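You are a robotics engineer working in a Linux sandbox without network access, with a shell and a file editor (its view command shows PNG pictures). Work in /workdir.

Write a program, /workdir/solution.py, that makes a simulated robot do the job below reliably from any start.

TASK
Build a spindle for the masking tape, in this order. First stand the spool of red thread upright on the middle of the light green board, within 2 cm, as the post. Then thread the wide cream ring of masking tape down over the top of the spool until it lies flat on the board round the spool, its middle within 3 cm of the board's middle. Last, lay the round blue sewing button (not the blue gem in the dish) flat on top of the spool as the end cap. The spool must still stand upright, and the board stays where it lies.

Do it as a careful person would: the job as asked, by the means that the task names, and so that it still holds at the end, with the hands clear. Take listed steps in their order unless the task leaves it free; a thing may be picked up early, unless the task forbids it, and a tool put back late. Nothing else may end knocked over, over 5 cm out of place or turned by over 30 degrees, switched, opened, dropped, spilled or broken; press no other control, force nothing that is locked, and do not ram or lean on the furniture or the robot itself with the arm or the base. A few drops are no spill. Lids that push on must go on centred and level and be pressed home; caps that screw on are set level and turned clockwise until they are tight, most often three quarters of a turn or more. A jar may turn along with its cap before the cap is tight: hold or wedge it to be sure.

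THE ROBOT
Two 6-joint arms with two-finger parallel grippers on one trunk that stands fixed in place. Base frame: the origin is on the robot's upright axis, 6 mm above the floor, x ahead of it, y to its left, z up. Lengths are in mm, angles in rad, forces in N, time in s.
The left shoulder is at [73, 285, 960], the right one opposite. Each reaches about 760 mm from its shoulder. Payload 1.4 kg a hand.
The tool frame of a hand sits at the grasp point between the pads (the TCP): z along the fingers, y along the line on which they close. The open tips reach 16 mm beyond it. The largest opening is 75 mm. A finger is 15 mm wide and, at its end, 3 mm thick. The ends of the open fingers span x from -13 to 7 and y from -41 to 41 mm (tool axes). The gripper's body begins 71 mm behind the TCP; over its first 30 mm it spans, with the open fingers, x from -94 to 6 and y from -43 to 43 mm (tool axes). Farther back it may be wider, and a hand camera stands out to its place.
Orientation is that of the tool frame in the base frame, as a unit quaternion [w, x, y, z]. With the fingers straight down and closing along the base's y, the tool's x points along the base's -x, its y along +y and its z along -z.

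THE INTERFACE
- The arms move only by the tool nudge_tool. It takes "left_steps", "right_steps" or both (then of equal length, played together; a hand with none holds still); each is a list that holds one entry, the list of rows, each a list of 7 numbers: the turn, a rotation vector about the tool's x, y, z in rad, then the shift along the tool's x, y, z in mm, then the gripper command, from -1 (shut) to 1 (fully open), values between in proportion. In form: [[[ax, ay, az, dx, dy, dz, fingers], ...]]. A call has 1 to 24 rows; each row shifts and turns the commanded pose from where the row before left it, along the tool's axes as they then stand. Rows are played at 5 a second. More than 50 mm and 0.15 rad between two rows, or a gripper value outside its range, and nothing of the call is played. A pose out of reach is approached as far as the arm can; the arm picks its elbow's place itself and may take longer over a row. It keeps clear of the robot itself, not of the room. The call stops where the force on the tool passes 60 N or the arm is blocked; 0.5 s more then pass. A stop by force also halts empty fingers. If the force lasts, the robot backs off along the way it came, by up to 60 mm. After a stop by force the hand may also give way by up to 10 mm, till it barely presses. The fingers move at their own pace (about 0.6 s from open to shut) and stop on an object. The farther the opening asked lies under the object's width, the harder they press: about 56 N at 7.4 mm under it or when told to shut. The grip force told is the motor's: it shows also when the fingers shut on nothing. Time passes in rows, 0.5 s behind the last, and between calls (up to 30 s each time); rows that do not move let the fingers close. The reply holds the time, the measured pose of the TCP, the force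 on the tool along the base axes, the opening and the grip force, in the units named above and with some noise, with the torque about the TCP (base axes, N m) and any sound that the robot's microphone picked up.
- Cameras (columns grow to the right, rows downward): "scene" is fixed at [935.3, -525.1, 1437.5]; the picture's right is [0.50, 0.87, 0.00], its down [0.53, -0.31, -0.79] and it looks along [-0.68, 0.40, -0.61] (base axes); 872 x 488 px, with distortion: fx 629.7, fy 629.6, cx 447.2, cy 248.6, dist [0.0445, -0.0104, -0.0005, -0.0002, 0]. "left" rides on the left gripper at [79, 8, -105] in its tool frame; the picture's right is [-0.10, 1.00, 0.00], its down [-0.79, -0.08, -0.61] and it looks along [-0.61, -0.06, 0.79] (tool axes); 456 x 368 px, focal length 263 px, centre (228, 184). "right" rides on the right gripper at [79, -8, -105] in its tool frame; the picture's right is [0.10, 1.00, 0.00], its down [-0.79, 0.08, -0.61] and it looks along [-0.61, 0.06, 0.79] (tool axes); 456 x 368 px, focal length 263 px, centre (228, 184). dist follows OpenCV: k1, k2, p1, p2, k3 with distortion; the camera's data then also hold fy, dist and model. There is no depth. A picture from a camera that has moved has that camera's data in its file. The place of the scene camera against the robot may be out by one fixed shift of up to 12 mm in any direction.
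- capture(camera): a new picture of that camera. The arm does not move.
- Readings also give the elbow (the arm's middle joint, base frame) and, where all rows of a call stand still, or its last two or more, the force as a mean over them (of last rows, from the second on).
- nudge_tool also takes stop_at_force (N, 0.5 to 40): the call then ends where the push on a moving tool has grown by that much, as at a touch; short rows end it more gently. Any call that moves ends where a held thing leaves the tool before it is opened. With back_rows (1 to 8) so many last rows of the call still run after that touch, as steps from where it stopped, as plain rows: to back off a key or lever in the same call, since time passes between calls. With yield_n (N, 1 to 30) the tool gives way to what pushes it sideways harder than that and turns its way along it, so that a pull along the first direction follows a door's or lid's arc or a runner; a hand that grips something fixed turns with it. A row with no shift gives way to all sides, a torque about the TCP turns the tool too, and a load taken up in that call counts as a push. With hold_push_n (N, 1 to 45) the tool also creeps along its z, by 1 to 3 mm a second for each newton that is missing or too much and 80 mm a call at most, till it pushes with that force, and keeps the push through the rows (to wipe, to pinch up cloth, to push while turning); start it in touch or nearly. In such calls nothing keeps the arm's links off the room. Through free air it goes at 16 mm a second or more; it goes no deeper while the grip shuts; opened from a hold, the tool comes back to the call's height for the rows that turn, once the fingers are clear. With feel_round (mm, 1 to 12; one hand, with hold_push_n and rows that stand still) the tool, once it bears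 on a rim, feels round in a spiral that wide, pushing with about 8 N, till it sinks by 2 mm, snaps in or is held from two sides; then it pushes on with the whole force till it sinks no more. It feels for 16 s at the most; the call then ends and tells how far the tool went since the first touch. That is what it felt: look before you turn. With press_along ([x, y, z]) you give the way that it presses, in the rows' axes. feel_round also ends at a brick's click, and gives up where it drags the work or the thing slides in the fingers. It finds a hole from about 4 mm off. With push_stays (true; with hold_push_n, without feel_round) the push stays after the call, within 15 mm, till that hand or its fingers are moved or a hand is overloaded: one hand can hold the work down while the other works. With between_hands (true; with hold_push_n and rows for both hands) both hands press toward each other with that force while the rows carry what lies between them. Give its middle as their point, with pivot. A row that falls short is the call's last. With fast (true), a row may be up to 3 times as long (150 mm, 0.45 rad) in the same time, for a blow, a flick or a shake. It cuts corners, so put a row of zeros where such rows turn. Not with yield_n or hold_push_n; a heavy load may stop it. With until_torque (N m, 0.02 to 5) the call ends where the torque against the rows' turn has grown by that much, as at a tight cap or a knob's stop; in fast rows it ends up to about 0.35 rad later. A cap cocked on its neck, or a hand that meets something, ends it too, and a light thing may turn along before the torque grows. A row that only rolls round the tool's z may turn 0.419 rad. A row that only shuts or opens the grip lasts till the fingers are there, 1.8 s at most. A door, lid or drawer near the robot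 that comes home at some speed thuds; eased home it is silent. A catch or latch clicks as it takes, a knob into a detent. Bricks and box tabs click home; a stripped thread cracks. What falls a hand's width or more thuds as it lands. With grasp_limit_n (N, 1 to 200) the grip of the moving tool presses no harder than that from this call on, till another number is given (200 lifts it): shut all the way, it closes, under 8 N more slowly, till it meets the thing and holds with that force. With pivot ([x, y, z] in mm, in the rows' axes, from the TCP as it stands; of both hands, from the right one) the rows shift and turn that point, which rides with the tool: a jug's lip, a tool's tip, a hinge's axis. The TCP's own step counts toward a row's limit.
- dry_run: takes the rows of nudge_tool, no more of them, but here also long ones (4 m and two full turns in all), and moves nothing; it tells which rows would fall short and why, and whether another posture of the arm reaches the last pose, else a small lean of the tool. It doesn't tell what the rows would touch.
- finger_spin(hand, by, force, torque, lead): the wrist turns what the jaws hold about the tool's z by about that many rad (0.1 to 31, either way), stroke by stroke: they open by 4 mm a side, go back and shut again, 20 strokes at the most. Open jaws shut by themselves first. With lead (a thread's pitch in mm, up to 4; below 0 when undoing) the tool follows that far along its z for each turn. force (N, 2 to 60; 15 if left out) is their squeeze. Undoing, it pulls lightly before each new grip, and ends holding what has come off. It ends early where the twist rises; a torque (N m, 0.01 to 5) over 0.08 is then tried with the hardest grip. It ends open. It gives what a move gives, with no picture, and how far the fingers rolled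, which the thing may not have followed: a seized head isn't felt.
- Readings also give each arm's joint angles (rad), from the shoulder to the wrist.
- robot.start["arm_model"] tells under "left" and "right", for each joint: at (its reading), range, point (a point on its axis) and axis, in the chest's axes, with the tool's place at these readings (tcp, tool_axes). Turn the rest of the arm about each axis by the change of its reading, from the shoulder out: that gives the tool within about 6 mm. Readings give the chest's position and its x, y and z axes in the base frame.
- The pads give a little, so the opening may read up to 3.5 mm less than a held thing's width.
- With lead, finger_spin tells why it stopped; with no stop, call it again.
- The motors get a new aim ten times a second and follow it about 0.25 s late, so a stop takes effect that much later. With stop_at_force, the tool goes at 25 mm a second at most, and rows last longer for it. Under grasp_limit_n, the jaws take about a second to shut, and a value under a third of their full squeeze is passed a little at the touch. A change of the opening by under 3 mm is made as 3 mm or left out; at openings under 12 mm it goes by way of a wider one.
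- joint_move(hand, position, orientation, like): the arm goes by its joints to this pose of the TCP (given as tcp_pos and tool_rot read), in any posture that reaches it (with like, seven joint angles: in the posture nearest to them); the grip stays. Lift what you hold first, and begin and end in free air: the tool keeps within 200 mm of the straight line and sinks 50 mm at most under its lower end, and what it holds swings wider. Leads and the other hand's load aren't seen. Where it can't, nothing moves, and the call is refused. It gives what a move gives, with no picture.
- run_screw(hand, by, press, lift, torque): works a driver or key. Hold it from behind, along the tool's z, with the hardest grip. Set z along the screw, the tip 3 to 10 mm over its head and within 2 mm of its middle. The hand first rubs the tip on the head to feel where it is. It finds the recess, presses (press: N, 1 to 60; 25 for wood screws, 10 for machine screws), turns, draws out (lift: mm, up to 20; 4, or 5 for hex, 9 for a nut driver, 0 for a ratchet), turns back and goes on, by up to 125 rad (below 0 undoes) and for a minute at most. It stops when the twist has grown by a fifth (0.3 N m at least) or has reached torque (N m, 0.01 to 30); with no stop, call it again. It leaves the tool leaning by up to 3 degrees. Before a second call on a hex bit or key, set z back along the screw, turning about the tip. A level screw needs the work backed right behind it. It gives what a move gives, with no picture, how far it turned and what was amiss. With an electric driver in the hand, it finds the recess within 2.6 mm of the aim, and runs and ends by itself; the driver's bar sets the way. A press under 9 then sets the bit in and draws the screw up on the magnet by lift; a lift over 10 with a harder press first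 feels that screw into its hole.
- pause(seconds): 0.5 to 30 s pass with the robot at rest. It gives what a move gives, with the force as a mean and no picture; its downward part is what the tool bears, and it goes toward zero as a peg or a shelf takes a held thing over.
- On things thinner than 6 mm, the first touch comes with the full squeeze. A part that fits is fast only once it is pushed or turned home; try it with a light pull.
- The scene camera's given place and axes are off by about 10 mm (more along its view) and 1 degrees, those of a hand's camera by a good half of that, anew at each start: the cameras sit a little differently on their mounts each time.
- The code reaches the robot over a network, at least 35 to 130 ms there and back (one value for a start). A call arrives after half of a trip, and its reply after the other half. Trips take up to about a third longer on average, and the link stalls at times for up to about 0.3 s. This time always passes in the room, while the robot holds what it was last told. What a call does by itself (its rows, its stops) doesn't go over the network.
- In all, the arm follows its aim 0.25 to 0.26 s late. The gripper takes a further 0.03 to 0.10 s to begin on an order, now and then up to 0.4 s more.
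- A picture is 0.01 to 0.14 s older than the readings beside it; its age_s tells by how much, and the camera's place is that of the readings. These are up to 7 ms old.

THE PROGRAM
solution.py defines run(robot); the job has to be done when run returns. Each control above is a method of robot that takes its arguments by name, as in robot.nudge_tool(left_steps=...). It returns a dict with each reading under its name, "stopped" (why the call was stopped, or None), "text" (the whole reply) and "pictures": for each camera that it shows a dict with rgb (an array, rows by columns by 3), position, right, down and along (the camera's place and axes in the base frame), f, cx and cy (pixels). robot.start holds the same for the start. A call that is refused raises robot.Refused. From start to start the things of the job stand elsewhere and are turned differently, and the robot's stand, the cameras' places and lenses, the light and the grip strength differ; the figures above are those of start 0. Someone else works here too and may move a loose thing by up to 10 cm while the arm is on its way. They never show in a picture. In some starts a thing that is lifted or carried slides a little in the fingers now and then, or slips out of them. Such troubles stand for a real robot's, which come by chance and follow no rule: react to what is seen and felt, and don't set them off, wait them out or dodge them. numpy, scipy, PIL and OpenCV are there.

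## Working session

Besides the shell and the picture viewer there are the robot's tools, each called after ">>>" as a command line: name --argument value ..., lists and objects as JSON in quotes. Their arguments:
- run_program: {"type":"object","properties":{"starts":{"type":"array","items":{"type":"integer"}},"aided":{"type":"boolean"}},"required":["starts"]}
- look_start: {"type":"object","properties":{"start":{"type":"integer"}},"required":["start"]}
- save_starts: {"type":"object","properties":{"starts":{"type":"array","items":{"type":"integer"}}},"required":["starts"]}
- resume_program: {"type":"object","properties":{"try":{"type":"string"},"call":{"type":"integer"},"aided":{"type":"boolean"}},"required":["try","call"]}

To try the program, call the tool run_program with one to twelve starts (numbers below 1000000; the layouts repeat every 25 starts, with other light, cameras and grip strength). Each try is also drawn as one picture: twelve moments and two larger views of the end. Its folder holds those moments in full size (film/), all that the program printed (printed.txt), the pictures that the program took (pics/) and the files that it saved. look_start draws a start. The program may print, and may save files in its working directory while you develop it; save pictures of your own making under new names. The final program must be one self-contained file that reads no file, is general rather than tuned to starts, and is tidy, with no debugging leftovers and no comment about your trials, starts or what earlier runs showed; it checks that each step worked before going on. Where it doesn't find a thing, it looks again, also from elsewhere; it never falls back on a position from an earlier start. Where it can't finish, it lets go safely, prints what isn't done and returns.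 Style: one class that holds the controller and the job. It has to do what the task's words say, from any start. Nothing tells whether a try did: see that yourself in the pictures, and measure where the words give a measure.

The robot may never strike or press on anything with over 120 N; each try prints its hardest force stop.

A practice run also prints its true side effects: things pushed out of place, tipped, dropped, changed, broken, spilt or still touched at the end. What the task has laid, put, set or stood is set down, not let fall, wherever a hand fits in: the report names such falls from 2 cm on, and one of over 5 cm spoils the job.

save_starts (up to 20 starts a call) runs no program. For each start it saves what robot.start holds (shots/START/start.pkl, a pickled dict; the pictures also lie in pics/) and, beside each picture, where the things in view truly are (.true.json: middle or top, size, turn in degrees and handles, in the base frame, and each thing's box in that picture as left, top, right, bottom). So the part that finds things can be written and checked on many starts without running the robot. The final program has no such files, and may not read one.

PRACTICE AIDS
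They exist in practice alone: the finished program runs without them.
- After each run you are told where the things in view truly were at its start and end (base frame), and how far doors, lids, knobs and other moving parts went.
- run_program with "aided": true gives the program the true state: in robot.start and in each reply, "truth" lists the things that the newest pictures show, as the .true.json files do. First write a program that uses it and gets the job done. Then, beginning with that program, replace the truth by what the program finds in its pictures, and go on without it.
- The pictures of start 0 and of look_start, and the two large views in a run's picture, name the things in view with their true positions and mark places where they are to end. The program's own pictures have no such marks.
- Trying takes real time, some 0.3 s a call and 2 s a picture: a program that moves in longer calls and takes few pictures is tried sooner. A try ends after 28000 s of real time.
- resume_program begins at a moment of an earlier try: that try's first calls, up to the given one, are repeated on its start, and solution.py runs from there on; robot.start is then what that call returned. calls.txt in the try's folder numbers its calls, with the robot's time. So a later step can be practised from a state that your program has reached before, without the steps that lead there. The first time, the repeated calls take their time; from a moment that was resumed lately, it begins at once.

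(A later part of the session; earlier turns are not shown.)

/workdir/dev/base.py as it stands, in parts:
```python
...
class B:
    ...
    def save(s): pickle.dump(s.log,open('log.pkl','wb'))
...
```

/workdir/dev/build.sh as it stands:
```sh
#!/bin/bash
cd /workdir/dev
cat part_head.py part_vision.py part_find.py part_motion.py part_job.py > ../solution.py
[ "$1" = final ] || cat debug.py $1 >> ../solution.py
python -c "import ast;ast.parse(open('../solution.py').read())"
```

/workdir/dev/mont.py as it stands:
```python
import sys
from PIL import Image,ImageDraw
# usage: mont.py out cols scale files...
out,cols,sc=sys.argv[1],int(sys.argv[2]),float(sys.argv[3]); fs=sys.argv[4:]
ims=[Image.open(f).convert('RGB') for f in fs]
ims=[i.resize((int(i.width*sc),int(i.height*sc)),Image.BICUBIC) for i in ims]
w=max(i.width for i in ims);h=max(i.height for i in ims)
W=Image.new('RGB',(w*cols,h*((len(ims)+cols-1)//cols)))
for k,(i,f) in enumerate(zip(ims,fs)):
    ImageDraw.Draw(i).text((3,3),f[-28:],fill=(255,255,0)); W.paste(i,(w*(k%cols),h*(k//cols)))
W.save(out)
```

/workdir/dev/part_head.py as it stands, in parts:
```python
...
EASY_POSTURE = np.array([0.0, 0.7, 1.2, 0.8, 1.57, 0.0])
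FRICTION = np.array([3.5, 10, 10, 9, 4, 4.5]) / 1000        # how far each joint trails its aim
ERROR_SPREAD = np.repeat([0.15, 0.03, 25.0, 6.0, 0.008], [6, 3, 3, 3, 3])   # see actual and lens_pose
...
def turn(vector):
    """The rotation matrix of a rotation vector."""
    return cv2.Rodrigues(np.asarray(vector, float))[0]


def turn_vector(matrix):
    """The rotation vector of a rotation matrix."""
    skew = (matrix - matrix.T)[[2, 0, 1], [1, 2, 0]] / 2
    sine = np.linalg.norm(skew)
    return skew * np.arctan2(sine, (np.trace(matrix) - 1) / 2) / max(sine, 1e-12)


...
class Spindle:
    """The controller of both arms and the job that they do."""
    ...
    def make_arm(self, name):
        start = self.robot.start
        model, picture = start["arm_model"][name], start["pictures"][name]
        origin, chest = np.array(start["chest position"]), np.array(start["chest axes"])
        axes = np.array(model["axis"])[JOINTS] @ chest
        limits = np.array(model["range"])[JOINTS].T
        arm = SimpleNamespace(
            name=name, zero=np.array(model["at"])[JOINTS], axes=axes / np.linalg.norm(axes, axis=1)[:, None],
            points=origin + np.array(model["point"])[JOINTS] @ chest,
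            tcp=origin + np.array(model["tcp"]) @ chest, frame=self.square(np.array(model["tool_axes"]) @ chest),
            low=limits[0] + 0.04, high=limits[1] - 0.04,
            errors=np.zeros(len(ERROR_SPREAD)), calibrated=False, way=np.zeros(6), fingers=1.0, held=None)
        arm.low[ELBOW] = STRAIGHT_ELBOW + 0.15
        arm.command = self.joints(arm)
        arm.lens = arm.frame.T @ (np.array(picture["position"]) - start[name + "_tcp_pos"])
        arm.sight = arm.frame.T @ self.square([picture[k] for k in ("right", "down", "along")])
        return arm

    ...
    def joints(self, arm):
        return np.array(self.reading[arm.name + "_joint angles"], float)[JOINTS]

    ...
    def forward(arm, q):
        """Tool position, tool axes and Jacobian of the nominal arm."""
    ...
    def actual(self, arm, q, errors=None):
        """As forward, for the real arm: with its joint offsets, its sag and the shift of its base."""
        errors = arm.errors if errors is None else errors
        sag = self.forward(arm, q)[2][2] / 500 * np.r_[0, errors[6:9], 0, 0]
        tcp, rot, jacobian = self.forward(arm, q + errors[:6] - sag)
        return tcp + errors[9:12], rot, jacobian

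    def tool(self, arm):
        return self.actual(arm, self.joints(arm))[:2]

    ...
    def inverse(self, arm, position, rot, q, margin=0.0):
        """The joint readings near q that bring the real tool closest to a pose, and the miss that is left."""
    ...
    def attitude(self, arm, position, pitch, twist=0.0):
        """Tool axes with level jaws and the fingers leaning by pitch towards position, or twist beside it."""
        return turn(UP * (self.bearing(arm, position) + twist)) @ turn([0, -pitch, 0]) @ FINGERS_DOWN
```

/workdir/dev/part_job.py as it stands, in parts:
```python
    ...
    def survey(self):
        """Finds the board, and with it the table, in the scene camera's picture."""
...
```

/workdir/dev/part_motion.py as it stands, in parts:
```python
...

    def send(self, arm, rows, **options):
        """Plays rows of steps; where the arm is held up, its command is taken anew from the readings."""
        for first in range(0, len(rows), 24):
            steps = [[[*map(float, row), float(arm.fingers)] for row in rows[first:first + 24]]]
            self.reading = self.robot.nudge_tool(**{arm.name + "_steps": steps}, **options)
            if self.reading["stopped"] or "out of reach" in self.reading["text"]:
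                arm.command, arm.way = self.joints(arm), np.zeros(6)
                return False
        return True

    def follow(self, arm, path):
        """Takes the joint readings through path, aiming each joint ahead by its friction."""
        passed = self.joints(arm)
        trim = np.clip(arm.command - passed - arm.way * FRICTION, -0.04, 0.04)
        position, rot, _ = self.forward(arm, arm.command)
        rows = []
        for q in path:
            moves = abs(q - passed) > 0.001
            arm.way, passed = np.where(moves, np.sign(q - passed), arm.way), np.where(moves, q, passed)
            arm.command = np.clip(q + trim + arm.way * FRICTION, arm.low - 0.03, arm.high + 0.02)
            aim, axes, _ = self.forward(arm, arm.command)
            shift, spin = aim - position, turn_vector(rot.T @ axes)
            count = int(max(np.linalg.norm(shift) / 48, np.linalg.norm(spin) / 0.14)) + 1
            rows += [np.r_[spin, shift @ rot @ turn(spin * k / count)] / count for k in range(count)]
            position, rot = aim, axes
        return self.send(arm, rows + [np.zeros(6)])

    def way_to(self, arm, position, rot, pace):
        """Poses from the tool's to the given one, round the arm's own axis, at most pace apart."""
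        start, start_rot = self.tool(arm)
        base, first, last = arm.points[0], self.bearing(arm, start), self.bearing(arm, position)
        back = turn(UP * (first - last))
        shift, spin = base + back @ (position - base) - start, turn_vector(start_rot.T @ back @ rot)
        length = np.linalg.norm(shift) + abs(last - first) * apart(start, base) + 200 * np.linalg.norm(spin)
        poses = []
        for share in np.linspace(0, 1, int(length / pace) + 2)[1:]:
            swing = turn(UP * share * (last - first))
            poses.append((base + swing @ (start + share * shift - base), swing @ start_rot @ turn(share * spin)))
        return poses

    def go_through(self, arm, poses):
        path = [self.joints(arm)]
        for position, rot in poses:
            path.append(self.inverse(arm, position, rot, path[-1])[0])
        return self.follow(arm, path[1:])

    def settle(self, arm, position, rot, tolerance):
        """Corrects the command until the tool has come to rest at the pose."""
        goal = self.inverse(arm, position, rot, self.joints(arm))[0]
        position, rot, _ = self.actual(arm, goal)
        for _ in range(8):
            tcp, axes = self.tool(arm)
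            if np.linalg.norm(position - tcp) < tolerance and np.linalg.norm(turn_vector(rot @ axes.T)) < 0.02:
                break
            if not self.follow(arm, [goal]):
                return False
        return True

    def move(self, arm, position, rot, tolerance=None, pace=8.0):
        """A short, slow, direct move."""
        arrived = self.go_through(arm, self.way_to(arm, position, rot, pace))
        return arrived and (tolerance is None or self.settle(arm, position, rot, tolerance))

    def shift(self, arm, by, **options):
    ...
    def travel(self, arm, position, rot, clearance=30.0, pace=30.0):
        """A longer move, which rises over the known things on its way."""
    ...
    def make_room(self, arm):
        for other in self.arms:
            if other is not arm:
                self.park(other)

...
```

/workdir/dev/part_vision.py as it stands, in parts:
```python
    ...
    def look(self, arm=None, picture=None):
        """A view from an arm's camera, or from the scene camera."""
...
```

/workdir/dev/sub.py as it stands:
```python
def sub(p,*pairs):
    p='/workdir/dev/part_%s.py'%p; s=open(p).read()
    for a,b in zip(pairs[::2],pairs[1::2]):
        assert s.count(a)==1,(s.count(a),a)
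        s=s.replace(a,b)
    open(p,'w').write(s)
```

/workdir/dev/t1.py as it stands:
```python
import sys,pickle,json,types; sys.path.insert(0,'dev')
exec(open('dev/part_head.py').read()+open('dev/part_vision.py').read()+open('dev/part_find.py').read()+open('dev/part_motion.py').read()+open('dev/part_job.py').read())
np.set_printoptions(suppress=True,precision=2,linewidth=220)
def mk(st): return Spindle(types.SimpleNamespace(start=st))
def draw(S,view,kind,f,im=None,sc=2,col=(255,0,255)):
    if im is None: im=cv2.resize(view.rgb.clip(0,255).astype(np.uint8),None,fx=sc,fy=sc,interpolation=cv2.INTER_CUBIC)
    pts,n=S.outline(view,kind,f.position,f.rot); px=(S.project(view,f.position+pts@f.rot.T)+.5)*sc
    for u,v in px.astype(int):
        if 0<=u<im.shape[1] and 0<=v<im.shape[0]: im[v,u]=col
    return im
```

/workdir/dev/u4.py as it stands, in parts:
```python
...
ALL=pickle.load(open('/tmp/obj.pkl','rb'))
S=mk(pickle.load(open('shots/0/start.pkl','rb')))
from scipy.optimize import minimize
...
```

View /workdir/runs/005_start0/film.png

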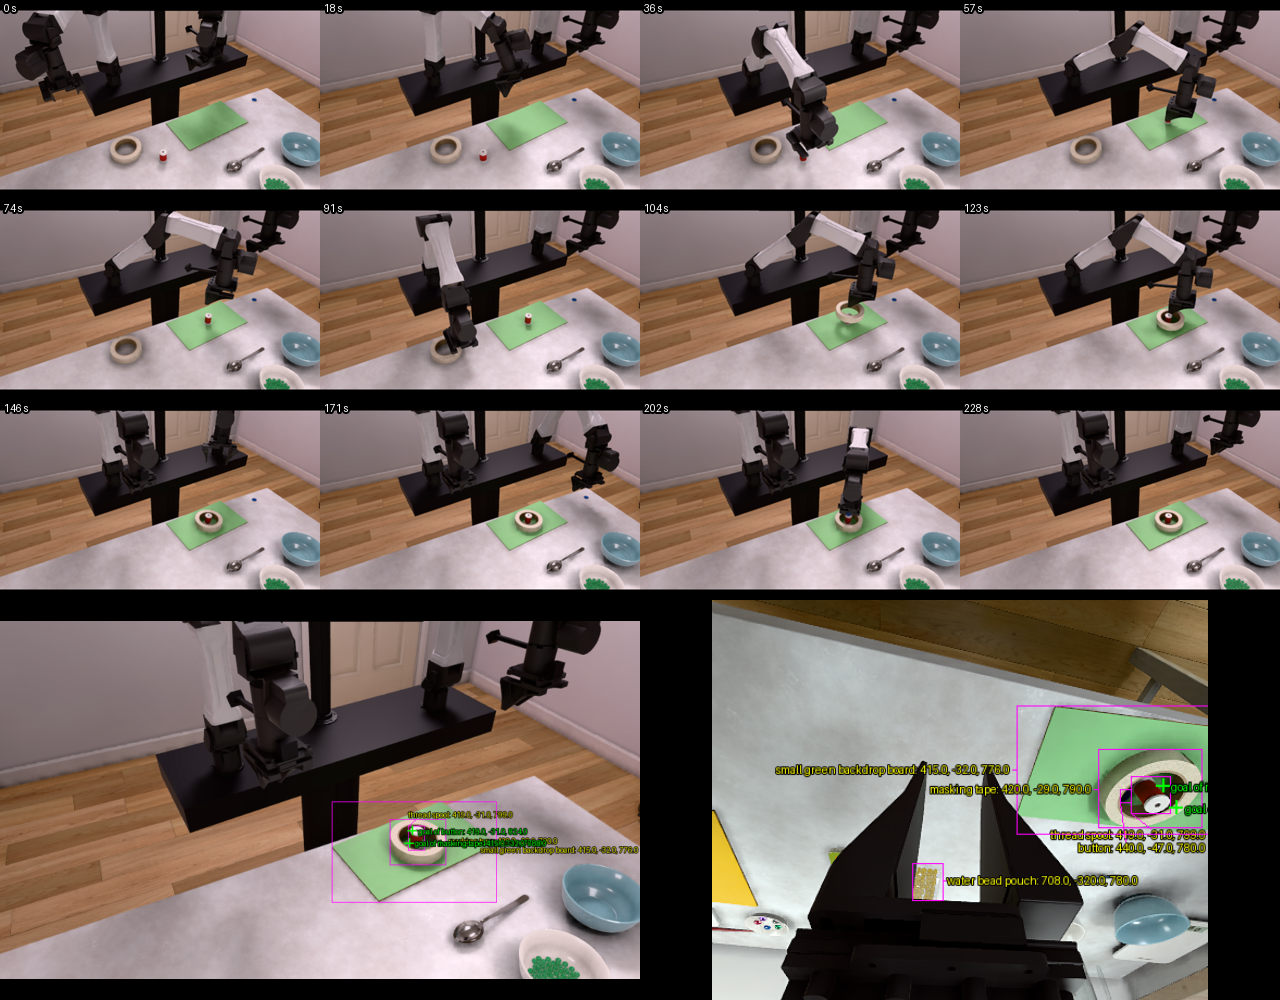

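```bash
cd /workdir; cat > dev/hack1.py <<'E'
def HACK(robot):
    S=Spindle(robot); S.survey(); arm=S.arms[1]; rec=[]
    def cmd(qs,tag):
        position, rot, _ = S.forward(arm, arm.command); rows=[]
        for q in qs:
            aim,axes,_=S.forward(arm,q); rows.append(np.r_[turn_vector(rot.T@axes),(aim-position)@rot]); position,rot=aim,axes
        arm.command=qs[-1].copy(); S.send(arm,rows+[np.zeros(6)]); rec.append((tag,arm.command.copy(),S.joints(arm)))
    for p,pitch in (([420,50,S.table+90],0.05),([600,100,S.table+90],0.55)):
        p=np.array(p,float); S.travel(arm,p,S.attitude(arm,p,pitch)); q0=arm.command.copy(); sg=np.array([1,1,-1,1,1,1.])
        x=0
        for n,st in ((8,3),(16,-3),(12,3)):
            for i in range(n): x+=st; cmd([q0+sg*x/1000],'ramp')
        for x in (-30,30,-20,20,-15,15,-10,10,0): cmd([q0+sg*x/1000],'step')
        for a in (30,-30,30,-30):
            cmd([q0+sg*a*k/1000 for k in (1,-.8,.6,-.45,.33,-.22,.12,0)],'dither')
        for a in (40,-40,40,-40):
            cmd([q0+sg*a*k/1000 for k in (.5,1,1,.8,.6,.4,.2,0)],'slow')
    _pk.dump(rec,open('rec.pkl','wb'))
E
dev/build.sh hack1.py
```

```text
(no output)
```

>>> run_program --starts '[0,4]'

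```text
start 0: the program ran to its end; ended at 137 s after 108 calls; force stops 0; side effects: none; picture: runs/006_start0/film.png
truly, at the start (base frame, mm): thread spool middle [489.0, -284.0, 795.0], turned -103.0 degrees; small green backdrop board middle [415.0, -32.0, 776.0], turned 91.0 degrees; masking tape middle [388.0, -383.0, 786.0], turned -162.0 degrees; button middle [399.0, 258.0, 776.0], turned -50.0 degrees; spoon middle [635.0, -27.0, 783.0], turned -86.0 degrees
truly, at the end (base frame, mm): thread spool middle [489.0, -284.0, 795.0], turned -103.0 degrees; small green backdrop board middle [415.0, -32.0, 776.0], turned 91.0 degrees; masking tape middle [388.0, -383.0, 786.0], turned -162.0 degrees; button middle [399.0, 258.0, 776.0], turned -50.0 degrees; soaking bowl middle [712.0, 138.0, 804.0], turned -94.0 degrees; spoon middle [635.0, -27.0, 783.0], turned -86.0 degrees; kitchen scale tare button middle [763.0, 240.0, 793.0], slid to -0.0 (shut 0.0, open 2.0); bead bowl middle [770.0, -36.0, 802.0], turned -94.0 degrees; kitchen scale middle [852.0, 289.0, 783.0], turned -94.0 degrees; dry beads jar lid middle [942.0, -18.0, 824.0], turned -94.0 degrees; dry beads jar middle [942.0, -18.0, 800.0], turned -94.0 degrees; measuring jug middle [1011.0, 117.0, 832.0], turned 106.0 degrees; water bead pouch middle [708.0, -320.0, 780.0]
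truly, parts that move: kitchen scale tare button slides from 0 (shut) to 2 (open) mm: -0 at the start, -0 to -0 on the way, -0 at the end
calls 108 real 108

start 4: the program ran to its end; ended at 133 s after 108 calls; force stops 0; side effects: none; picture: runs/006_start4/film.png
truly, at the start (base frame, mm): thread spool middle [705.0, -81.0, 792.0], turned 138.0 degrees; small green backdrop board middle [450.0, 51.0, 773.0], turned 125.0 degrees; masking tape middle [529.0, -316.0, 783.0], turned 89.0 degrees; button middle [384.0, 384.0, 773.0], turned 158.0 degrees; spoon middle [658.0, 70.0, 780.0], turned -76.0 degrees; soaking bowl middle [705.0, 246.0, 800.0], turned -84.0 degrees
truly, at the end (base frame, mm): thread spool middle [705.0, -81.0, 792.0], turned 138.0 degrees; small green backdrop board middle [450.0, 51.0, 773.0], turned 125.0 degrees; masking tape middle [529.0, -316.0, 783.0], turned 89.0 degrees; button middle [384.0, 384.0, 773.0], turned 158.0 degrees; spoon middle [658.0, 70.0, 780.0], turned -76.0 degrees; soaking bowl middle [705.0, 246.0, 800.0], turned -84.0 degrees; bead bowl middle [792.0, 84.0, 799.0], turned -84.0 degrees; kitchen scale tare button middle [738.0, 355.0, 790.0], slid to -0.0 (shut 0.0, open 2.0); water bead pouch middle [740.0, -168.0, 777.0]; charging pad middle [930.0, 17.0, 775.0], turned -102.0 degrees; dry beads jar lid middle [958.0, 132.0, 821.0], turned -84.0 degrees; dry beads jar middle [958.0, 132.0, 797.0], turned -84.0 degrees; kitchen scale middle [818.0, 419.0, 780.0], turned -84.0 degrees; orange tape liner middle [740.0, -284.0, 781.0], its own corners [[684.0, -268.0, 781.0], [693.0, -318.0, 781.0], [796.0, -300.0, 781.0], [787.0, -249.0, 781.0]], 100% lying open; clear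 phone case middle [754.0, -281.0, 776.0], turned -80.0 degrees; phone middle [754.0, -281.0, 776.0], turned -80.0 degrees
truly, parts that move: kitchen scale tare button slides from 0 (shut) to 2 (open) mm: -0 at the start, -0 to -0 on the way, -0 at the end
calls 108 real 110
```

```bash
cd /workdir; python - <<'E'
import pickle,numpy as np
np.set_printoptions(linewidth=250,suppress=True)
for d in ('runs/006_start0','runs/006_start4'):
    R=pickle.load(open(d+'/rec.pkl','rb')); n=len(R)//2
    for part in (R[:n],R[n:]):
        q0=part[-1][1]; sg=np.array([1,1,-1,1,1,1.]); print(d,q0.round(2))
        for tag in ('ramp','step',('dither','slow')):
            rows=[r for r in part if r[0] in tag]
            print('cmd',' '.join('%3.0f'%((r[1]-q0)[0]*1000) for r in rows))
            for j in ((0,1,2,3,4,5) if d[-1]=='0' and part[0] is R[0] else (0,1,2,3)): print(' j%d'%j,' '.join('%3.0f'%((r[2]-q0)[j]*sg[j]*1000) for r in rows))
E
```

```text
runs/006_start0 [ 0.6   0.86  1.03  1.19  1.57 -0.  ]
cmd   3   6   9  12  15  18  21  24  21  18  15  12   9   6   3   0  -3  -6  -9 -12 -15 -18 -21 -24 -21 -18 -15 -12  -9  -6  -3   0   3   6   9  12
 j0   4   6   8  10  13  13  17  20  20  20  17  17  13  10   8   4  -1  -1  -4  -8 -11 -13 -17 -22 -20 -20 -17 -15 -11 -11 -10  -6  -1   3   4  11
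 j1   2   4   4   4   4  14  14  14  14  14  14  14  14  14  14  12  11  11  11   4   4  -2  -3 -10 -10 -10 -10 -10 -10 -10 -10  -7  -7  -7  -7  11
 j2  11   9   9   9   9  23  23  22  22  22   6   6   6   6   6   6  -1  -1  -1 -10 -10 -18 -18 -25 -25 -25 -25 -25 -10 -10 -10  -1  -1  -1  -1  22
 j3   8   6   8   8  10  24  22  22  22  22  10  10   8   8   8   8  -1  -1  -4 -10 -11 -15 -15 -24 -24 -22 -22 -22  -6  -6  -6   3   3   3   3  18
 j4   3   3   8   8  12  13  13  13  15  15  15  15  10  10  10   6   3   3  -1  -4  -6  -9 -11 -22 -22 -22 -15 -15  -9  -9  -9  -6  -6  -2  -2   8
 j5   7   7   7   8  12  12  14  17  17  17  17  17  14  10   8   5   3   3  -0 -11 -12 -12 -14 -18 -16 -16 -14 -14 -11 -11  -9  -5  -2  -0   2   5
cmd -30  30 -20  20 -15  15 -10  10   0
 j0 -25  27 -15  15 -11  13   1   6   4
 j1   4  19   2   5   4   4   4   4   4
 j2  -8  36 -11  16 -11   1  -3  -6  -6
 j3 -15  32 -11  17 -11   6  -4  -3   1
 j4 -25  25 -15  17 -13  12  -2   5   5
 j5 -25  29 -14  14 -11  10  -2   8   8
cmd   0   0   0   0   0   0   0   0
 j0   1   1   1   3   6  -3   8   1
 j1  12  11   2   7  14  -5  18  -9
 j2  23  16  -4   1   4   4   4  -3
 j3  13  10  -1   3   4   1   3  -3
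 j4  -1  -1   1   3  10  -9   6  -4
 j5  -0   2  -2   2   8  -7   7  -0
runs/006_start0 [0.35 0.97 0.91 0.73 1.57 0.01]
cmd   3   6   9  12  15  18  21  24  21  18  15  12   9   6   3   0  -3  -6  -9 -12 -15 -18 -21 -24 -21 -18 -15 -12  -9  -6  -3   0   3   6   9  12
 j0   4   4   7   9   9  13  16  21  21  20  18  16  14   9   9   6   4   0  -3  -5 -10 -12 -15 -17 -17 -15 -15 -14 -12  -8  -7  -3  -1   4   6  11
 j1   3   3   3   3   4   6  10  10  10  10  10  10  10   8  10  10   6   6   6   6   4   4  -8 -10 -11 -10 -10 -10 -10 -10 -10 -10 -10   1   1   1
 j2  21  16  18  -0   6  13  20  21  21  18  18   9   9  16  20  21  -7  -5  -5  -7   2   2 -22 -24 -27 -15 -15 -15 -14  -7  -7  -7  -7  11   9   4
 j3  17  13  13   4  17  17  18  20  20  18  18  10  11  15  17  17  -4  -6  -4  -4  -3  -3 -22 -22 -24 -10 -10 -11 -10  -6  -4  -6  -6  10   8   8
cmd -30  30 -20  20 -15  15 -10  10   0
 j0 -22  30 -12  21  -5  18  -1   7   4
 j1  -8  11  -1  11   3   4   1   3   1
 j2 -24  27 -12  27  -3  11  -7  20  -0
 j3 -24  25 -15  22  -6  11  -3  15   1
cmd   0   0   0   0   0   0   0   0
 j0   2   2   0   2   2  -3   6  -3
 j1   8   6   8   1  22  -8  22 -13
 j2   9  -0  -0  -3   9  -0  13 -12
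 j3   6   4  -3   1  10   4  10 -10
runs/006_start4 [ 0.61  0.87  1.06  1.17  1.57 -0.  ]
cmd   3   6   9  12  15  18  21  24  21  18  15  12   9   6   3   0  -3  -6  -9 -12 -15 -18 -21 -24 -21 -18 -15 -12  -9  -6  -3   0   3   6   9  12
 j0  -4   0   5   7   9  12  14  16  16  16  12  12  10  10   5   3   0  -4  -4  -9 -11 -12 -19 -19 -19 -19 -18 -16 -14 -12  -9  -7  -4  -2   5   9
 j1  -8  -6   5   5   6   6  15  17  15  15  15  15  15  15  13  13  13  12  10  10   3   1   1  -2  -2  -2  -2  -2  -2  -2  -2  -2  -1  -1  -1   3
 j2  -3  -3   5   5   9   9  23  23  23  23  12  11  12   9   0   0   0  -3  -3  -3 -10 -12 -12 -16 -16 -17 -17 -17 -17 -17 -14 -14  -9  -9  -7   0
 j3   1   1  10  10  12  12  26  22  22  22  12  12   8   8   3   5   1  -4  -4  -6  -9 -13 -15 -16 -16 -18 -15 -15 -15 -15  -6  -6  -1  -1  -1   8
cmd -30  30 -20  20 -15  15 -10  10   0
 j0 -26  23 -18  12 -12   9  -4   3   0
 j1 -15   8  -8  -1  -4   1  -1   3   1
 j2 -35  12 -23  -3 -17   5 -14   7   5
 j3 -32  17 -23   6 -16  12 -13  10   6
cmd   0   0   0   0   0   0   0   0
 j0   0  -2   0   0   5  -7   5  -7
 j1  -1  -1   5  -2  19 -15  10 -18
 j2  -7   0   0  -9   2 -16  -7 -24
 j3  -2   3   1  -2   3  -8  -4 -13
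runs/006_start4 [0.35 0.98 0.92 0.68 1.58 0.02]
cmd   3   6   9  12  15  18  21  24  21  18  15  12   9   6   3   0  -3  -6  -9 -12 -15 -18 -21 -24 -21 -18 -15 -12  -9  -6  -3   0   3   6   9  12
 j0   5   8   8  10  10  12  15  17  17  15  13  12  10  10   8   3   1  -1  -6  -8 -11 -15 -18 -20 -20 -18 -16 -15 -15 -13  -9  -8  -4   1   3   6
 j1 -15  -4  -4  -4   5   5  10  12  10  10  12  10  12  12  12  12   8   8   8   8  -4  -4 -11 -11 -11 -11 -11 -11 -11 -11 -11 -11 -11 -11 -11  -1
 j2 -16   0   0  -2   7   7  14  16  16  17  16  14   7   7   5  -2 -11 -11 -11 -11 -31 -33 -40 -40 -38 -26 -24 -28 -23 -23 -17 -17 -17 -17 -17  -2
 j3  -4   8   8   3  13  13  22  22  22  26  15  15   8   8   8   1  -8  -8  -6  -6 -23 -23 -32 -32 -30 -16 -16 -20  -9  -9  -6  -6  -8  -8  -8   8
cmd -30  30 -20  20 -15  15 -10  10   0
 j0 -25  24 -16  12  -9   5  -6   1  -1
 j1 -16  10  -1   5  -2  -1  -2  -1  -1
 j2 -45  17 -19   5 -21 -12 -11  -5   0
 j3 -35  22 -18  13 -20  -1  -8   1   8
cmd   0   0   0   0   0   0   0   0
 j0  -1  -1  -2  -1   3  -4   5  -6
 j1   1  -2   3  -2  17 -16  15 -15
 j2 -11 -11  -5 -16   7 -17  -9 -14
 j3  -6  -1  -1  -8   6  -9  -2  -4
```

```bash
cd /workdir; cat > dev/u9.py <<'E'
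exec(open('dev/t1.py').read())
L=pickle.load(open('runs/004_start0/log.pkl','rb')); st=L[0][2]; S=mk(st); arm=S.arms[1]
G=[(a,r) for k,a,r in L if k=='go' and a[0]=='left'][4:]
for part in (G[2:60],G[63:121]):
    p0=part[0][0][1]; qs=[];qc=[];ps=[]
    for a,r in part:
        S.reading=r; q=S.joints(arm); qs.append(q); qc.append(S.inverse(arm,a[1],a[2],q)[0]); ps.append(np.array(r['left_tcp_pos'])-p0)
    qs=np.array(qs);qc=np.array(qc);ps=np.array(ps); pc=np.array([a[1]-p0 for a,r in part])
    f=lambda v,m='%3.0f':' '.join(m%x for x in v[:40])
    for i,n in ((2,'z'),(0,'x')): print('c'+n,f(pc[:,i])); print('m'+n,f(ps[:,i]))
    for j in (1,2,3): print('c%d'%j,f(1000*(qc-qc[0])[:,j])); print('m%d'%j,f(1000*(qs-qc[0])[:,j]))
    print()
print(S.forward(arm,qs[0])[2][:,1:4].round(2))
E
python dev/u9.py; sed -n 1,12p runs/006_start0/calls.txt | cut -c1-200
```

```text
cz   0   3   6   9  12  15  18  15  12   9   6   3   0  -3   0   3   6   9  12  15  18  18  18  18  18  18  18  18  18  18  18  18  18  18  18  18  18  18  18  18
mz   3   4   4   5   7   8  11  11  10  10   9   7   5   2   2   2   3   6   8   9  11  13  15  18  19  19  19  19  19  18  17  16  15  15  15  17  17  18  19  19
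cx   0   0   0   0   0   0   0   0   0   0   0   0   0   0   0   0   0   0   0   0   0   2   3   4   6   8   9   8   6   4   3   2   0   2   3   4   6   8   9   9
mx   1  -1  -2  -2  -2  -3  -3  -3  -1   1   2   2   3   2   2  -0  -2  -1  -2  -2  -2   1   2   4   6   8   8   8   8   6   4   3   0   0   0   3   4   6   8   9
c1   0  -4  -8 -12 -15 -19 -23 -19 -15 -12  -8  -4   0   4   0  -4  -8 -12 -15 -19 -23 -17 -12  -6  -1   5  10   5  -1  -6 -12 -17 -23 -17 -12  -6  -1   5  10   9
m1  -6  -6  -6  -6  -6  -8 -10 -10 -10 -10 -10 -10  -8  -5  -5  -5  -6  -5  -6  -6 -10  -8  -8  -8  -6  -1  -1  -1  -1  -1  -1  -3  -8  -6  -6  -6  -6  -5  -1   2
c2   0  -7 -13 -20 -27 -35 -42 -35 -27 -20 -13  -7  -0   7  -0  -7 -13 -20 -27 -35 -42 -50 -58 -66 -74 -83 -91 -83 -74 -66 -58 -50 -42 -50 -58 -66 -74 -83 -91 -90
m2  -5  -5  -6 -12 -19 -22 -29 -29 -29 -27 -26 -17 -10  -3  -3  -3  -5 -17 -24 -26 -32 -43 -50 -64 -69 -78 -78 -78 -78 -73 -67 -60 -52 -52 -52 -60 -64 -73 -80 -83
c3   0  11  21  32  43  54  65  54  43  32  21  11   0 -11   0  11  21  32  43  54  65  67  70  72  75  78  81  78  75  72  70  67  65  67  70  72  75  78  81  80
m3   4  11  18  25  37  44  55  53  46  36  29  18   6  -4  -3   6  15  29  41  48  58  60  64  71  71  72  72  72  72  72  72  71  71  71  71  71  71  72  72  74

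cz   0   3   6   9  12  15  18  15  12   9   6   3   0  -3   0   3   6   9  12  15  18  18  18  18  18  18  18  18  18  18  18  18  18  18  18  18  18  18  18  18
mz   4   4   7  12  14  16  16  16  16  14  14  12   9   6   7   6   9   9  15  15  15  20  20  21  22  21  22  22  19  16  12  11  11  11  16  16  22  23  22  23
cx   0   0   0   0   0   0   0   0   0   0   0   0   0   0   0   0   0   0   0   0   0   2   3   4   6   8   9   8   6   4   3   2   0   2   3   4   6   8   9   9
mx  -1  -2  -1  -0   1   0  -1  -1  -1   0   1   2   1   0   1  -0   0  -0   2   1  -1   1   2   5   6   7   9   9   7   5   2   0  -1  -1   2   2   6   8  10  10
c1   0  -2  -5  -7  -9 -11 -13 -11  -9  -7  -5  -2  -0   3  -0  -2  -5  -7  -9 -11 -13  -5   2  10  18  26  34  26  18  10   2  -5 -13  -5   2  10  18  26  34  34
m1 -13 -13 -13 -13 -13 -15 -15 -15 -13 -13 -13 -12 -12 -10 -12 -12 -12 -12 -12 -12 -12 -12  -8   2   8  13  22  20  22  22  20  16   8   8   8   8   9  16  27  29
c2   0  -8 -15 -23 -32 -40 -49 -40 -32 -23 -15  -8   0   7   0  -8 -15 -23 -32 -40 -49 -62 -76 -90 -105 -119 -134 -119 -105 -90 -76 -62 -49 -62 -76 -90 -105 -119 -134 -133
m2  11   9  -3 -21 -31 -36 -38 -38 -38 -29 -28 -24 -12  -2  -2  -2 -14 -14 -38 -38 -42 -57 -66 -87 -98 -104 -124 -124 -115 -106 -91 -80 -64 -64 -82 -82 -99 -118 -132 -139
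c3   0  10  20  30  41  51  62  51  41  30  20  10  -0 -10  -0  10  20  30  41  51  62  68  74  80  87  93 100  93  87  80  74  68  62  68  74  80  87  93 100  99
m3  -3   4  14  28  39  46  53  53  53  39  32  25  13   2   2   7  18  21  41  44  55  63  67  75  81  82  93  93  91  89  86  84  77  77  79  79  82  91  96 102

[[ -93.14 -267.62 -224.13]
 [   8.51   24.45   20.48]
 [-540.89 -343.4   -94.97]
 [   0.09    0.09    0.09]
 [   1.      1.      1.  ]
 [   0.     -0.      0.  ]]
1 4.0 s nudge_tool
2 5.2 s nudge_tool
3 6.2 s nudge_tool
4 7.2 s nudge_tool
5 8.2 s nudge_tool
6 9.2 s nudge_tool
7 10.2 s nudge_tool
8 11.2 s nudge_tool
9 12.2 s nudge_tool
10 13.3 s nudge_tool
11 14.3 s nudge_tool
12 15.3 s nudge_tool
```

```bash
cd /workdir; python - <<'E'
exec(open('dev/sub.py').read())
s=open('dev/part_motion.py').read()
a=s.index('    def send('); b=s.index('    def way_to(')
s=s[:a]+'''    def send(self, arm, rows, **options):
        """Plays rows of steps; where the arm is held up, its command is taken anew from the readings."""
        for first in range(0, len(rows), 24):
            steps = [[[*map(float, row), float(arm.fingers)] for row in rows[first:first + 24]]]
            self.reading = self.robot.nudge_tool(**{arm.name + "_steps": steps}, **options)
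            if self.reading["stopped"] or "out of reach" in self.reading["text"]:
                arm.command = self.joints(arm)
                return False
        return True

    def command(self, arm, aims):
        """Takes the arm's command through these joint angles."""
        position, rot, _ = self.forward(arm, arm.command)
        rows = []
        for q in aims:
            arm.command = np.clip(q, arm.low - 0.03, arm.high + 0.02)
            aim, axes, _ = self.forward(arm, arm.command)
            shift, spin = aim - position, turn_vector(rot.T @ axes)
            count = int(max(np.linalg.norm(shift) / 48, np.linalg.norm(spin) / 0.14)) + 1
            rows += [np.r_[spin, shift @ rot @ turn(spin * k / count)] / count for k in range(count)]
            position, rot = aim, axes
        return self.send(arm, rows + [np.zeros(6)])

    def follow(self, arm, poses):
        """Takes the real tool through poses. Each joint is aimed ahead by the lag it has shown so far."""
        path = [self.joints(arm)]
        for position, rot in poses:
            path.append(self.inverse(arm, position, rot, path[-1])[0])
        lag, aims = arm.command - path[0], []
        for q, step in zip(path[1:], np.diff(path, axis=0)):
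            lag = lag + np.clip(np.where(step > 0, *arm.lags) - lag, -abs(step), abs(step))
            aims.append(q + lag)
        if not self.command(arm, aims):
            return False
        if len(poses) >= 5:
            run, lag = path[-1] - path[-5], np.clip(arm.command - self.joints(arm), -0.03, 0.03)
            arm.lags += 0.4 * (lag - arm.lags) * [run > 0.02, run < -0.02]
        return True

'''+s[b:]
a=s.index('    def go_through('); b=s.index('    def move(')
s=s[:a]+'''    def settle(self, arm, position, rot, tolerance):
        """Corrects the command until the tool rests within tolerance of the pose; tells whether it does."""
        position, rot, jacobian = self.actual(arm, self.inverse(arm, position, rot, self.joints(arm))[0])
        for _ in range(14):
            tcp, axes = self.tool(arm)
            miss = np.linalg.norm(position - tcp)
            if miss < tolerance:
                return True
            step = np.r_[(position - tcp) * np.clip(self.G * miss, self.M, 6) / miss, 0.3 * turn_vector(rot @ axes.T)]
            step = np.linalg.solve(jacobian, step)
            aims = [arm.command + step]
            if self.K: aims.insert(0, aims[0] + np.linalg.solve(jacobian, np.r_[(position - tcp) * self.K / miss, 0, 0, 0]))
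            if not self.command(arm, aims):
                break
        return False

'''+s[b:]
s=s.replace('self.go_through(','self.follow(')
open('dev/part_motion.py','w').write(s)
sub('head','way=np.zeros(6), fingers=1.0, held=None)','lags=np.outer([1, -1], FRICTION),\n            fingers=1.0, held=None)','[3.5, 10, 10, 9, 4, 4.5]','[5, 14, 8, 7, 6, 6]')
E
cat > dev/hack2.py <<'E'
def HACK(robot):
    S=Spindle(robot); S.survey(); arm=S.arms[1]; rec=[]; S.make_room(arm)
    rng=np.random.default_rng(1)
    for p,pitch in (([420,50,S.table+90],0.05),([600,100,S.table+90],0.55)):
        p=np.array(p,float); R=S.attitude(arm,p,pitch); S.travel(arm,p,R)
        for i in range(6):
            for G,M,K in ((.8,1.5,0),(.6,1.0,3),(1,1.5,2)):
                S.G,S.M,S.K=G,M,K
                t=p+rng.normal(0,4,3); S.move(arm,t,R); e0=np.linalg.norm(S.tool(arm)[0]-t); errs=[e0]
                oc=S.command
                def cc(arm,aims): r=oc(arm,aims); errs.append(np.linalg.norm(S.tool(arm)[0]-t)); return r
                S.command=cc; ok=S.settle(arm,t,R,1.2); del S.command
                rec.append((pitch,(G,M,K),errs,np.degrees(np.linalg.norm(turn_vector(S.tool(arm)[1]@R.T)))))
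    _pk.dump(rec,open('rec.pkl','wb')); print(arm.lags)
E
dev/build.sh hack2.py
```

```text
(no output)
```

>>> run_program --starts '[0,4]' --aided true

```text
start 0: the program ran to its end; ended at 220 s after 183 calls; force stops 0; side effects: none; picture: runs/007_start0/film.png
truly, at the start (base frame, mm): thread spool middle [489.0, -284.0, 795.0], turned -103.0 degrees; small green backdrop board middle [415.0, -32.0, 776.0], turned 91.0 degrees; masking tape middle [388.0, -383.0, 786.0], turned -162.0 degrees; button middle [399.0, 258.0, 776.0], turned -50.0 degrees; spoon middle [635.0, -27.0, 783.0], turned -86.0 degrees
truly, at the end (base frame, mm): thread spool middle [489.0, -284.0, 795.0], turned -103.0 degrees; small green backdrop board middle [415.0, -32.0, 776.0], turned 91.0 degrees; masking tape middle [388.0, -383.0, 786.0], turned -162.0 degrees; button middle [399.0, 258.0, 776.0], turned -50.0 degrees; soaking bowl middle [712.0, 138.0, 804.0], turned -94.0 degrees; spoon middle [635.0, -27.0, 783.0], turned -86.0 degrees; kitchen scale tare button middle [763.0, 240.0, 793.0], slid to -0.0 (shut 0.0, open 2.0); bead bowl middle [770.0, -36.0, 802.0], turned -94.0 degrees; kitchen scale middle [852.0, 289.0, 783.0], turned -94.0 degrees; measuring jug middle [1011.0, 117.0, 832.0], turned 106.0 degrees; water bead pouch middle [708.0, -320.0, 780.0]
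truly, parts that move: kitchen scale tare button slides from 0 (shut) to 2 (open) mm: -0 at the start, -0 to -0 on the way, -0 at the end
[[ 0.005       0.01290642  0.008       0.007       0.006       0.006     ]
 [-0.00335579 -0.014      -0.0073464  -0.00727021 -0.006      -0.0060206 ]]
calls 183 real 175

start 4: the program ran to its end; ended at 271 s after 234 calls; force stops 0; side effects: none; picture: runs/007_start4/film.png
truly, at the start (base frame, mm): thread spool middle [705.0, -81.0, 792.0], turned 138.0 degrees; small green backdrop board middle [450.0, 51.0, 773.0], turned 125.0 degrees; masking tape middle [529.0, -316.0, 783.0], turned 89.0 degrees; button middle [384.0, 384.0, 773.0], turned 158.0 degrees; spoon middle [658.0, 70.0, 780.0], turned -76.0 degrees; soaking bowl middle [705.0, 246.0, 800.0], turned -84.0 degrees
truly, at the end (base frame, mm): thread spool middle [705.0, -81.0, 792.0], turned 138.0 degrees; small green backdrop board middle [450.0, 51.0, 773.0], turned 125.0 degrees; masking tape middle [529.0, -316.0, 783.0], turned 89.0 degrees; button middle [384.0, 384.0, 773.0], turned 158.0 degrees; spoon middle [658.0, 70.0, 780.0], turned -76.0 degrees; soaking bowl middle [705.0, 246.0, 800.0], turned -84.0 degrees; bead bowl middle [792.0, 84.0, 799.0], turned -84.0 degrees; kitchen scale tare button middle [738.0, 355.0, 790.0], slid to -0.0 (shut 0.0, open 2.0); water bead pouch middle [740.0, -168.0, 777.0]; charging pad middle [930.0, 17.0, 775.0], turned -102.0 degrees; dry beads jar lid middle [958.0, 132.0, 821.0], turned -84.0 degrees; dry beads jar middle [958.0, 132.0, 797.0], turned -84.0 degrees; kitchen scale middle [818.0, 419.0, 780.0], turned -84.0 degrees; orange tape liner middle [740.0, -284.0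, 781.0], its own corners [[684.0, -268.0, 781.0], [693.0, -318.0, 781.0], [796.0, -300.0, 781.0], [787.0, -249.0, 781.0]], 100% lying open; clear phone case middle [754.0, -281.0, 776.0], turned -80.0 degrees; phone middle [754.0, -281.0, 776.0], turned -80.0 degrees
truly, parts that move: kitchen scale tare button slides from 0 (shut) to 2 (open) mm: -0 at the start, -0 to -0 on the way, -0 at the end
[[ 0.00427929  0.01338488  0.00232045  0.007       0.006       0.00694021]
 [-0.00342166 -0.014      -0.01101344 -0.00199047 -0.006      -0.00680969]]
calls 234 real 221
```

```bash
cd /workdir; python - <<'E'
import pickle,numpy as np,glob
R=sum([pickle.load(open(d,'rb')) for d in sorted(glob.glob('runs/007*/rec.pkl'))],[])
for v in sorted({r[1] for r in R}):
    print(v,'mean calls',np.mean([len(r[2])-1 for r in R if r[1]==v]),'rot',np.round(max(r[3] for r in R if r[1]==v),1))
    print('   ',' | '.join(' '.join('%.1f'%e for e in r[2]) for r in R if r[1]==v))
E
```

```text
(0.6, 1.0, 3) mean calls 4.791666666666667 rot 0.7
    3.8 1.9 0.6 | 4.4 2.7 2.6 1.1 | 1.4 2.5 0.9 | 2.3 2.5 1.6 0.5 | 3.6 2.8 5.8 3.3 5.0 0.6 | 2.8 1.9 2.8 7.3 1.3 7.2 1.7 1.2 | 6.2 6.6 4.9 10.3 8.4 7.3 6.3 1.0 | 3.2 1.4 1.5 1.4 6.4 2.5 2.4 1.4 5.9 7.9 3.9 4.6 1.1 | 1.9 0.9 | 2.9 0.8 | 3.1 1.1 | 5.3 1.7 0.4 | 2.5 0.7 | 4.2 4.2 3.3 3.0 1.4 2.3 5.1 3.6 3.7 5.5 4.7 2.2 6.6 7.3 2.2 | 2.8 2.1 3.5 4.1 5.2 2.9 5.7 5.1 6.2 4.1 5.9 4.6 2.8 3.7 5.9 | 1.2 2.4 7.4 0.7 | 3.1 2.1 4.9 9.0 4.8 7.1 2.8 4.6 3.5 5.0 3.2 4.5 4.1 3.9 4.0 | 3.4 2.1 1.6 1.6 0.9 | 7.2 1.1 | 1.8 3.4 1.3 6.1 2.9 2.2 1.7 3.1 3.9 3.8 0.3 | 1.1 | 2.6 3.1 2.9 1.3 1.2 | 4.3 1.8 1.0 | 8.8 2.9 1.1
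(0.8, 1.5, 0) mean calls 3.75 rot 0.5
    1.6 1.1 | 1.7 0.6 | 4.4 1.1 | 1.4 1.2 0.8 | 1.3 1.3 1.5 0.2 | 3.7 1.4 0.7 | 2.6 2.7 1.9 1.0 | 2.6 0.9 | 4.4 1.5 0.8 | 9.7 4.5 9.1 5.2 2.9 3.2 2.8 3.9 3.0 4.7 1.7 1.7 7.0 6.6 3.0 | 1.8 1.5 1.3 1.6 1.8 1.8 2.0 0.7 | 1.0 | 2.3 1.4 0.6 | 3.1 2.6 1.3 1.0 | 7.6 3.7 1.8 2.1 0.5 | 3.5 3.3 1.7 2.0 1.6 1.9 1.5 2.2 2.4 1.3 3.0 3.2 3.1 3.4 3.0 | 0.5 | 0.7 | 1.1 | 6.4 6.2 1.4 1.3 2.0 1.4 1.3 1.3 0.8 | 2.2 2.3 2.0 1.6 2.4 2.6 1.9 2.0 1.6 0.8 | 2.4 2.3 1.1 | 8.6 3.8 2.1 4.4 4.1 5.4 4.0 3.2 1.8 1.7 2.2 0.7 | 0.5
(1, 1.5, 2) mean calls 5.583333333333333 rot 0.7
    5.5 0.7 | 7.7 3.3 5.7 2.8 0.9 | 4.1 4.1 0.7 | 4.3 2.8 2.0 3.8 9.2 3.6 1.8 2.0 2.4 3.0 0.6 | 3.0 4.8 2.7 0.9 | 3.4 1.4 1.2 | 1.5 6.1 9.9 4.9 12.3 1.8 5.3 3.4 4.3 1.0 | 1.9 2.0 1.8 1.5 0.7 | 4.6 0.7 | 7.0 7.0 6.6 9.6 3.2 7.1 12.2 5.2 9.2 7.3 8.6 6.9 3.7 2.0 2.1 | 1.4 8.0 2.5 2.5 1.9 9.1 3.5 2.3 2.0 0.8 | 6.0 3.0 1.0 | 3.6 2.6 2.3 2.6 1.8 1.4 1.9 3.1 4.3 3.6 2.7 3.0 5.0 4.5 2.9 | 1.1 | 3.6 3.3 4.9 5.3 1.3 1.5 3.0 1.7 0.8 | 1.8 1.7 0.9 | 1.2 | 1.9 0.6 | 2.4 1.7 8.0 3.5 2.4 3.3 2.3 10.2 6.9 2.3 5.6 3.7 4.4 6.0 4.0 | 3.9 2.5 5.0 4.8 9.2 4.1 2.9 3.1 2.7 2.2 5.8 8.3 7.2 1.4 6.0 | 5.3 2.2 1.2 | 4.0 2.2 5.6 4.0 1.2 0.8 | 6.5 4.1 14.5 2.0 5.6 2.9 3.1 5.9 6.0 1.2 | 2.3 3.1 6.9 1.7 0.6
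```

```bash
cd /workdir; ls runs/005_start0/pics | tr '\n' ' ' | cut -c1-600; P=runs/005_start0/pics; python dev/mont.py /tmp/m.png 4 0.9 $P/031_right.png $P/047_right.png $P/072_right.png $P/077_right.png $P/088_right.png $P/098_right.png $P/111_right.png $P/143_left.png $P/149_left.png $P/152_left.png $P/162_left.png $P/179_left.png
```

```text
000_left.json 000_left.png 000_right.json 000_right.png 000_scene.json 000_scene.png 005_right.json 005_right.png 008_right.json 008_right.png 010_right.json 010_right.png 013_right.json 013_right.png 015_right.json 015_right.png 017_right.json 017_right.png 021_right.json 021_right.png 033_right.json 033_right.png 037_right.json 037_right.png 041_right.json 041_right.png 045_right.json 045_right.png 057_right.json 057_right.png 067_right.json 067_right.png 071_right.json 071_right.png 083_right.json 083_right.png 087_right.json 087_right.png 091_right.json 091_right.png 093_right.json 093_rigTraceback (most recent call last):
  File "/workdir/dev/mont.py", line 5, in <module>
    ims=[Image.open(f).convert('RGB') for f in fs]
         ~~~~~~~~~~^^^
    fp = builtins.open(filename, "rb")
FileNotFoundError: [Errno 2] No such file or directory: 'runs/005_start0/pics/031_right.png'
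```

View /tmp/m.png

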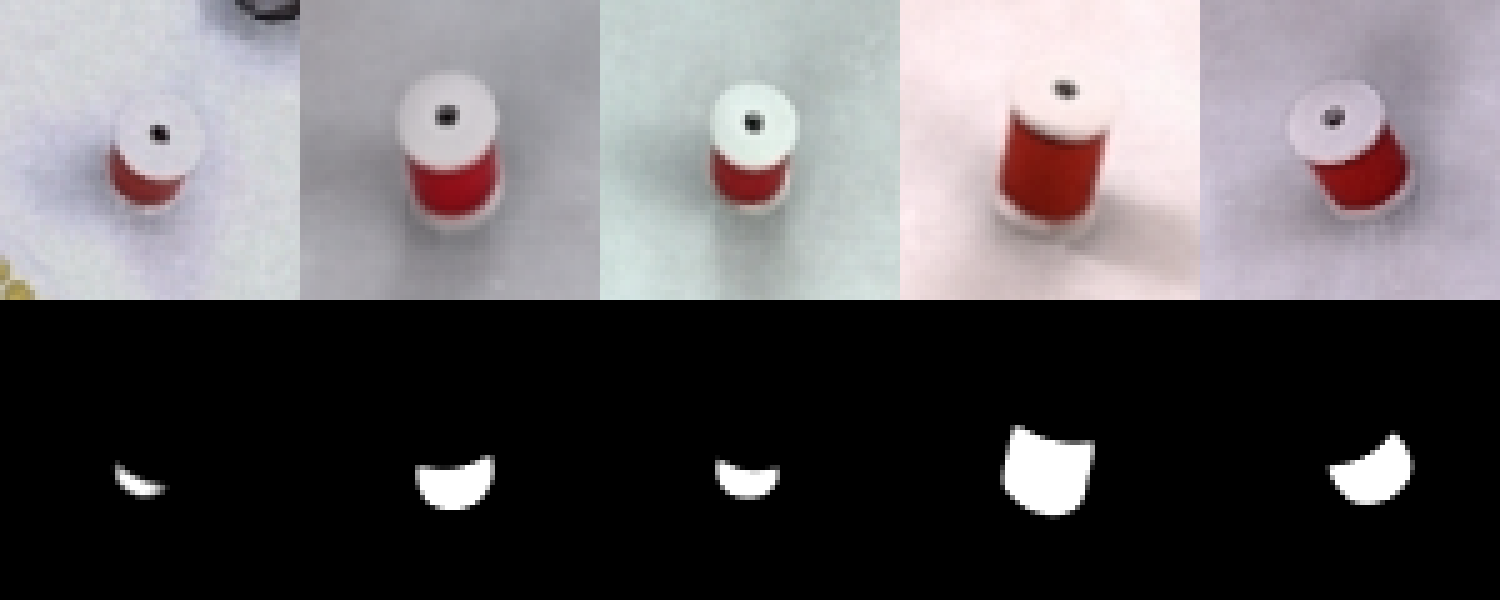

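```bash
cd /workdir; cat > dev/show.py <<'E'
# show.py rundir [cols] n n n...   -> /tmp/m.png
exec(open('/workdir/dev/t1.py').read())
import glob
from PIL import Image,ImageDraw
S=mk(pickle.load(open('shots/0/start.pkl','rb')))
def load(d,n):
    V=pickle.load(open(d+'/views.pkl','rb')); F=sorted([f for f in glob.glob(d+'/pics/*.png') if '/000_' not in f],key=lambda f:int(f.split('/')[-1].split('_')[0]))
    later=[v for v in V if v['n']>0]; v=[v for v in V if v['n']==n][-1]
    f=F[[w['n'] for w in later].index(n)] if n else d+'/pics/000_scene.png'
    pic=json.load(open(f[:-3]+'json')); pic['rgb']=np.array(Image.open(f).convert('RGB'))
    S.white=v['white']; S.table=v['table']; S.things=dict(v['things'])
    view=S.look([a for a in S.arms if a.name==v['arm']][0] if v['arm'] else None,pic); view.eye,view.rot=v['eye'],v['rot']
    return v,view
if __name__=='__main__':
    cols=int(sys.argv[1]); tiles=[]
    for a in sys.argv[2:]:
        if not a.isdigit(): d=a; continue
        v,view=load(d,int(a)); sc=1 if cols>2 else 2
        im=cv2.resize(view.rgb.clip(0,255).astype(np.uint8),None,fx=sc,fy=sc,interpolation=cv2.INTER_CUBIC)
        for k,f in v.get('fits',[]):
            if f and f.score>.4: draw(S,view,k,f,im,sc,(255,0,255) if f.score>.6 else (255,255,0))
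        im=Image.fromarray(im); im.thumbnail((456*sc,368*sc)); ImageDraw.Draw(im).text((3,3),d[-12:]+' '+a,fill=(255,255,0)); tiles.append(im)
    w,h=456*sc,368*sc; W=Image.new('RGB',(w*cols,h*((len(tiles)+cols-1)//cols)))
    for i,t in enumerate(tiles): W.paste(t,(w*(i%cols),h*(i//cols)))
    W.save('/tmp/m.png')
E
python dev/show.py 4 runs/005_start0 31 47 72 77 88 98 111 143 149 152 162 179
```

```text
(no output)
```

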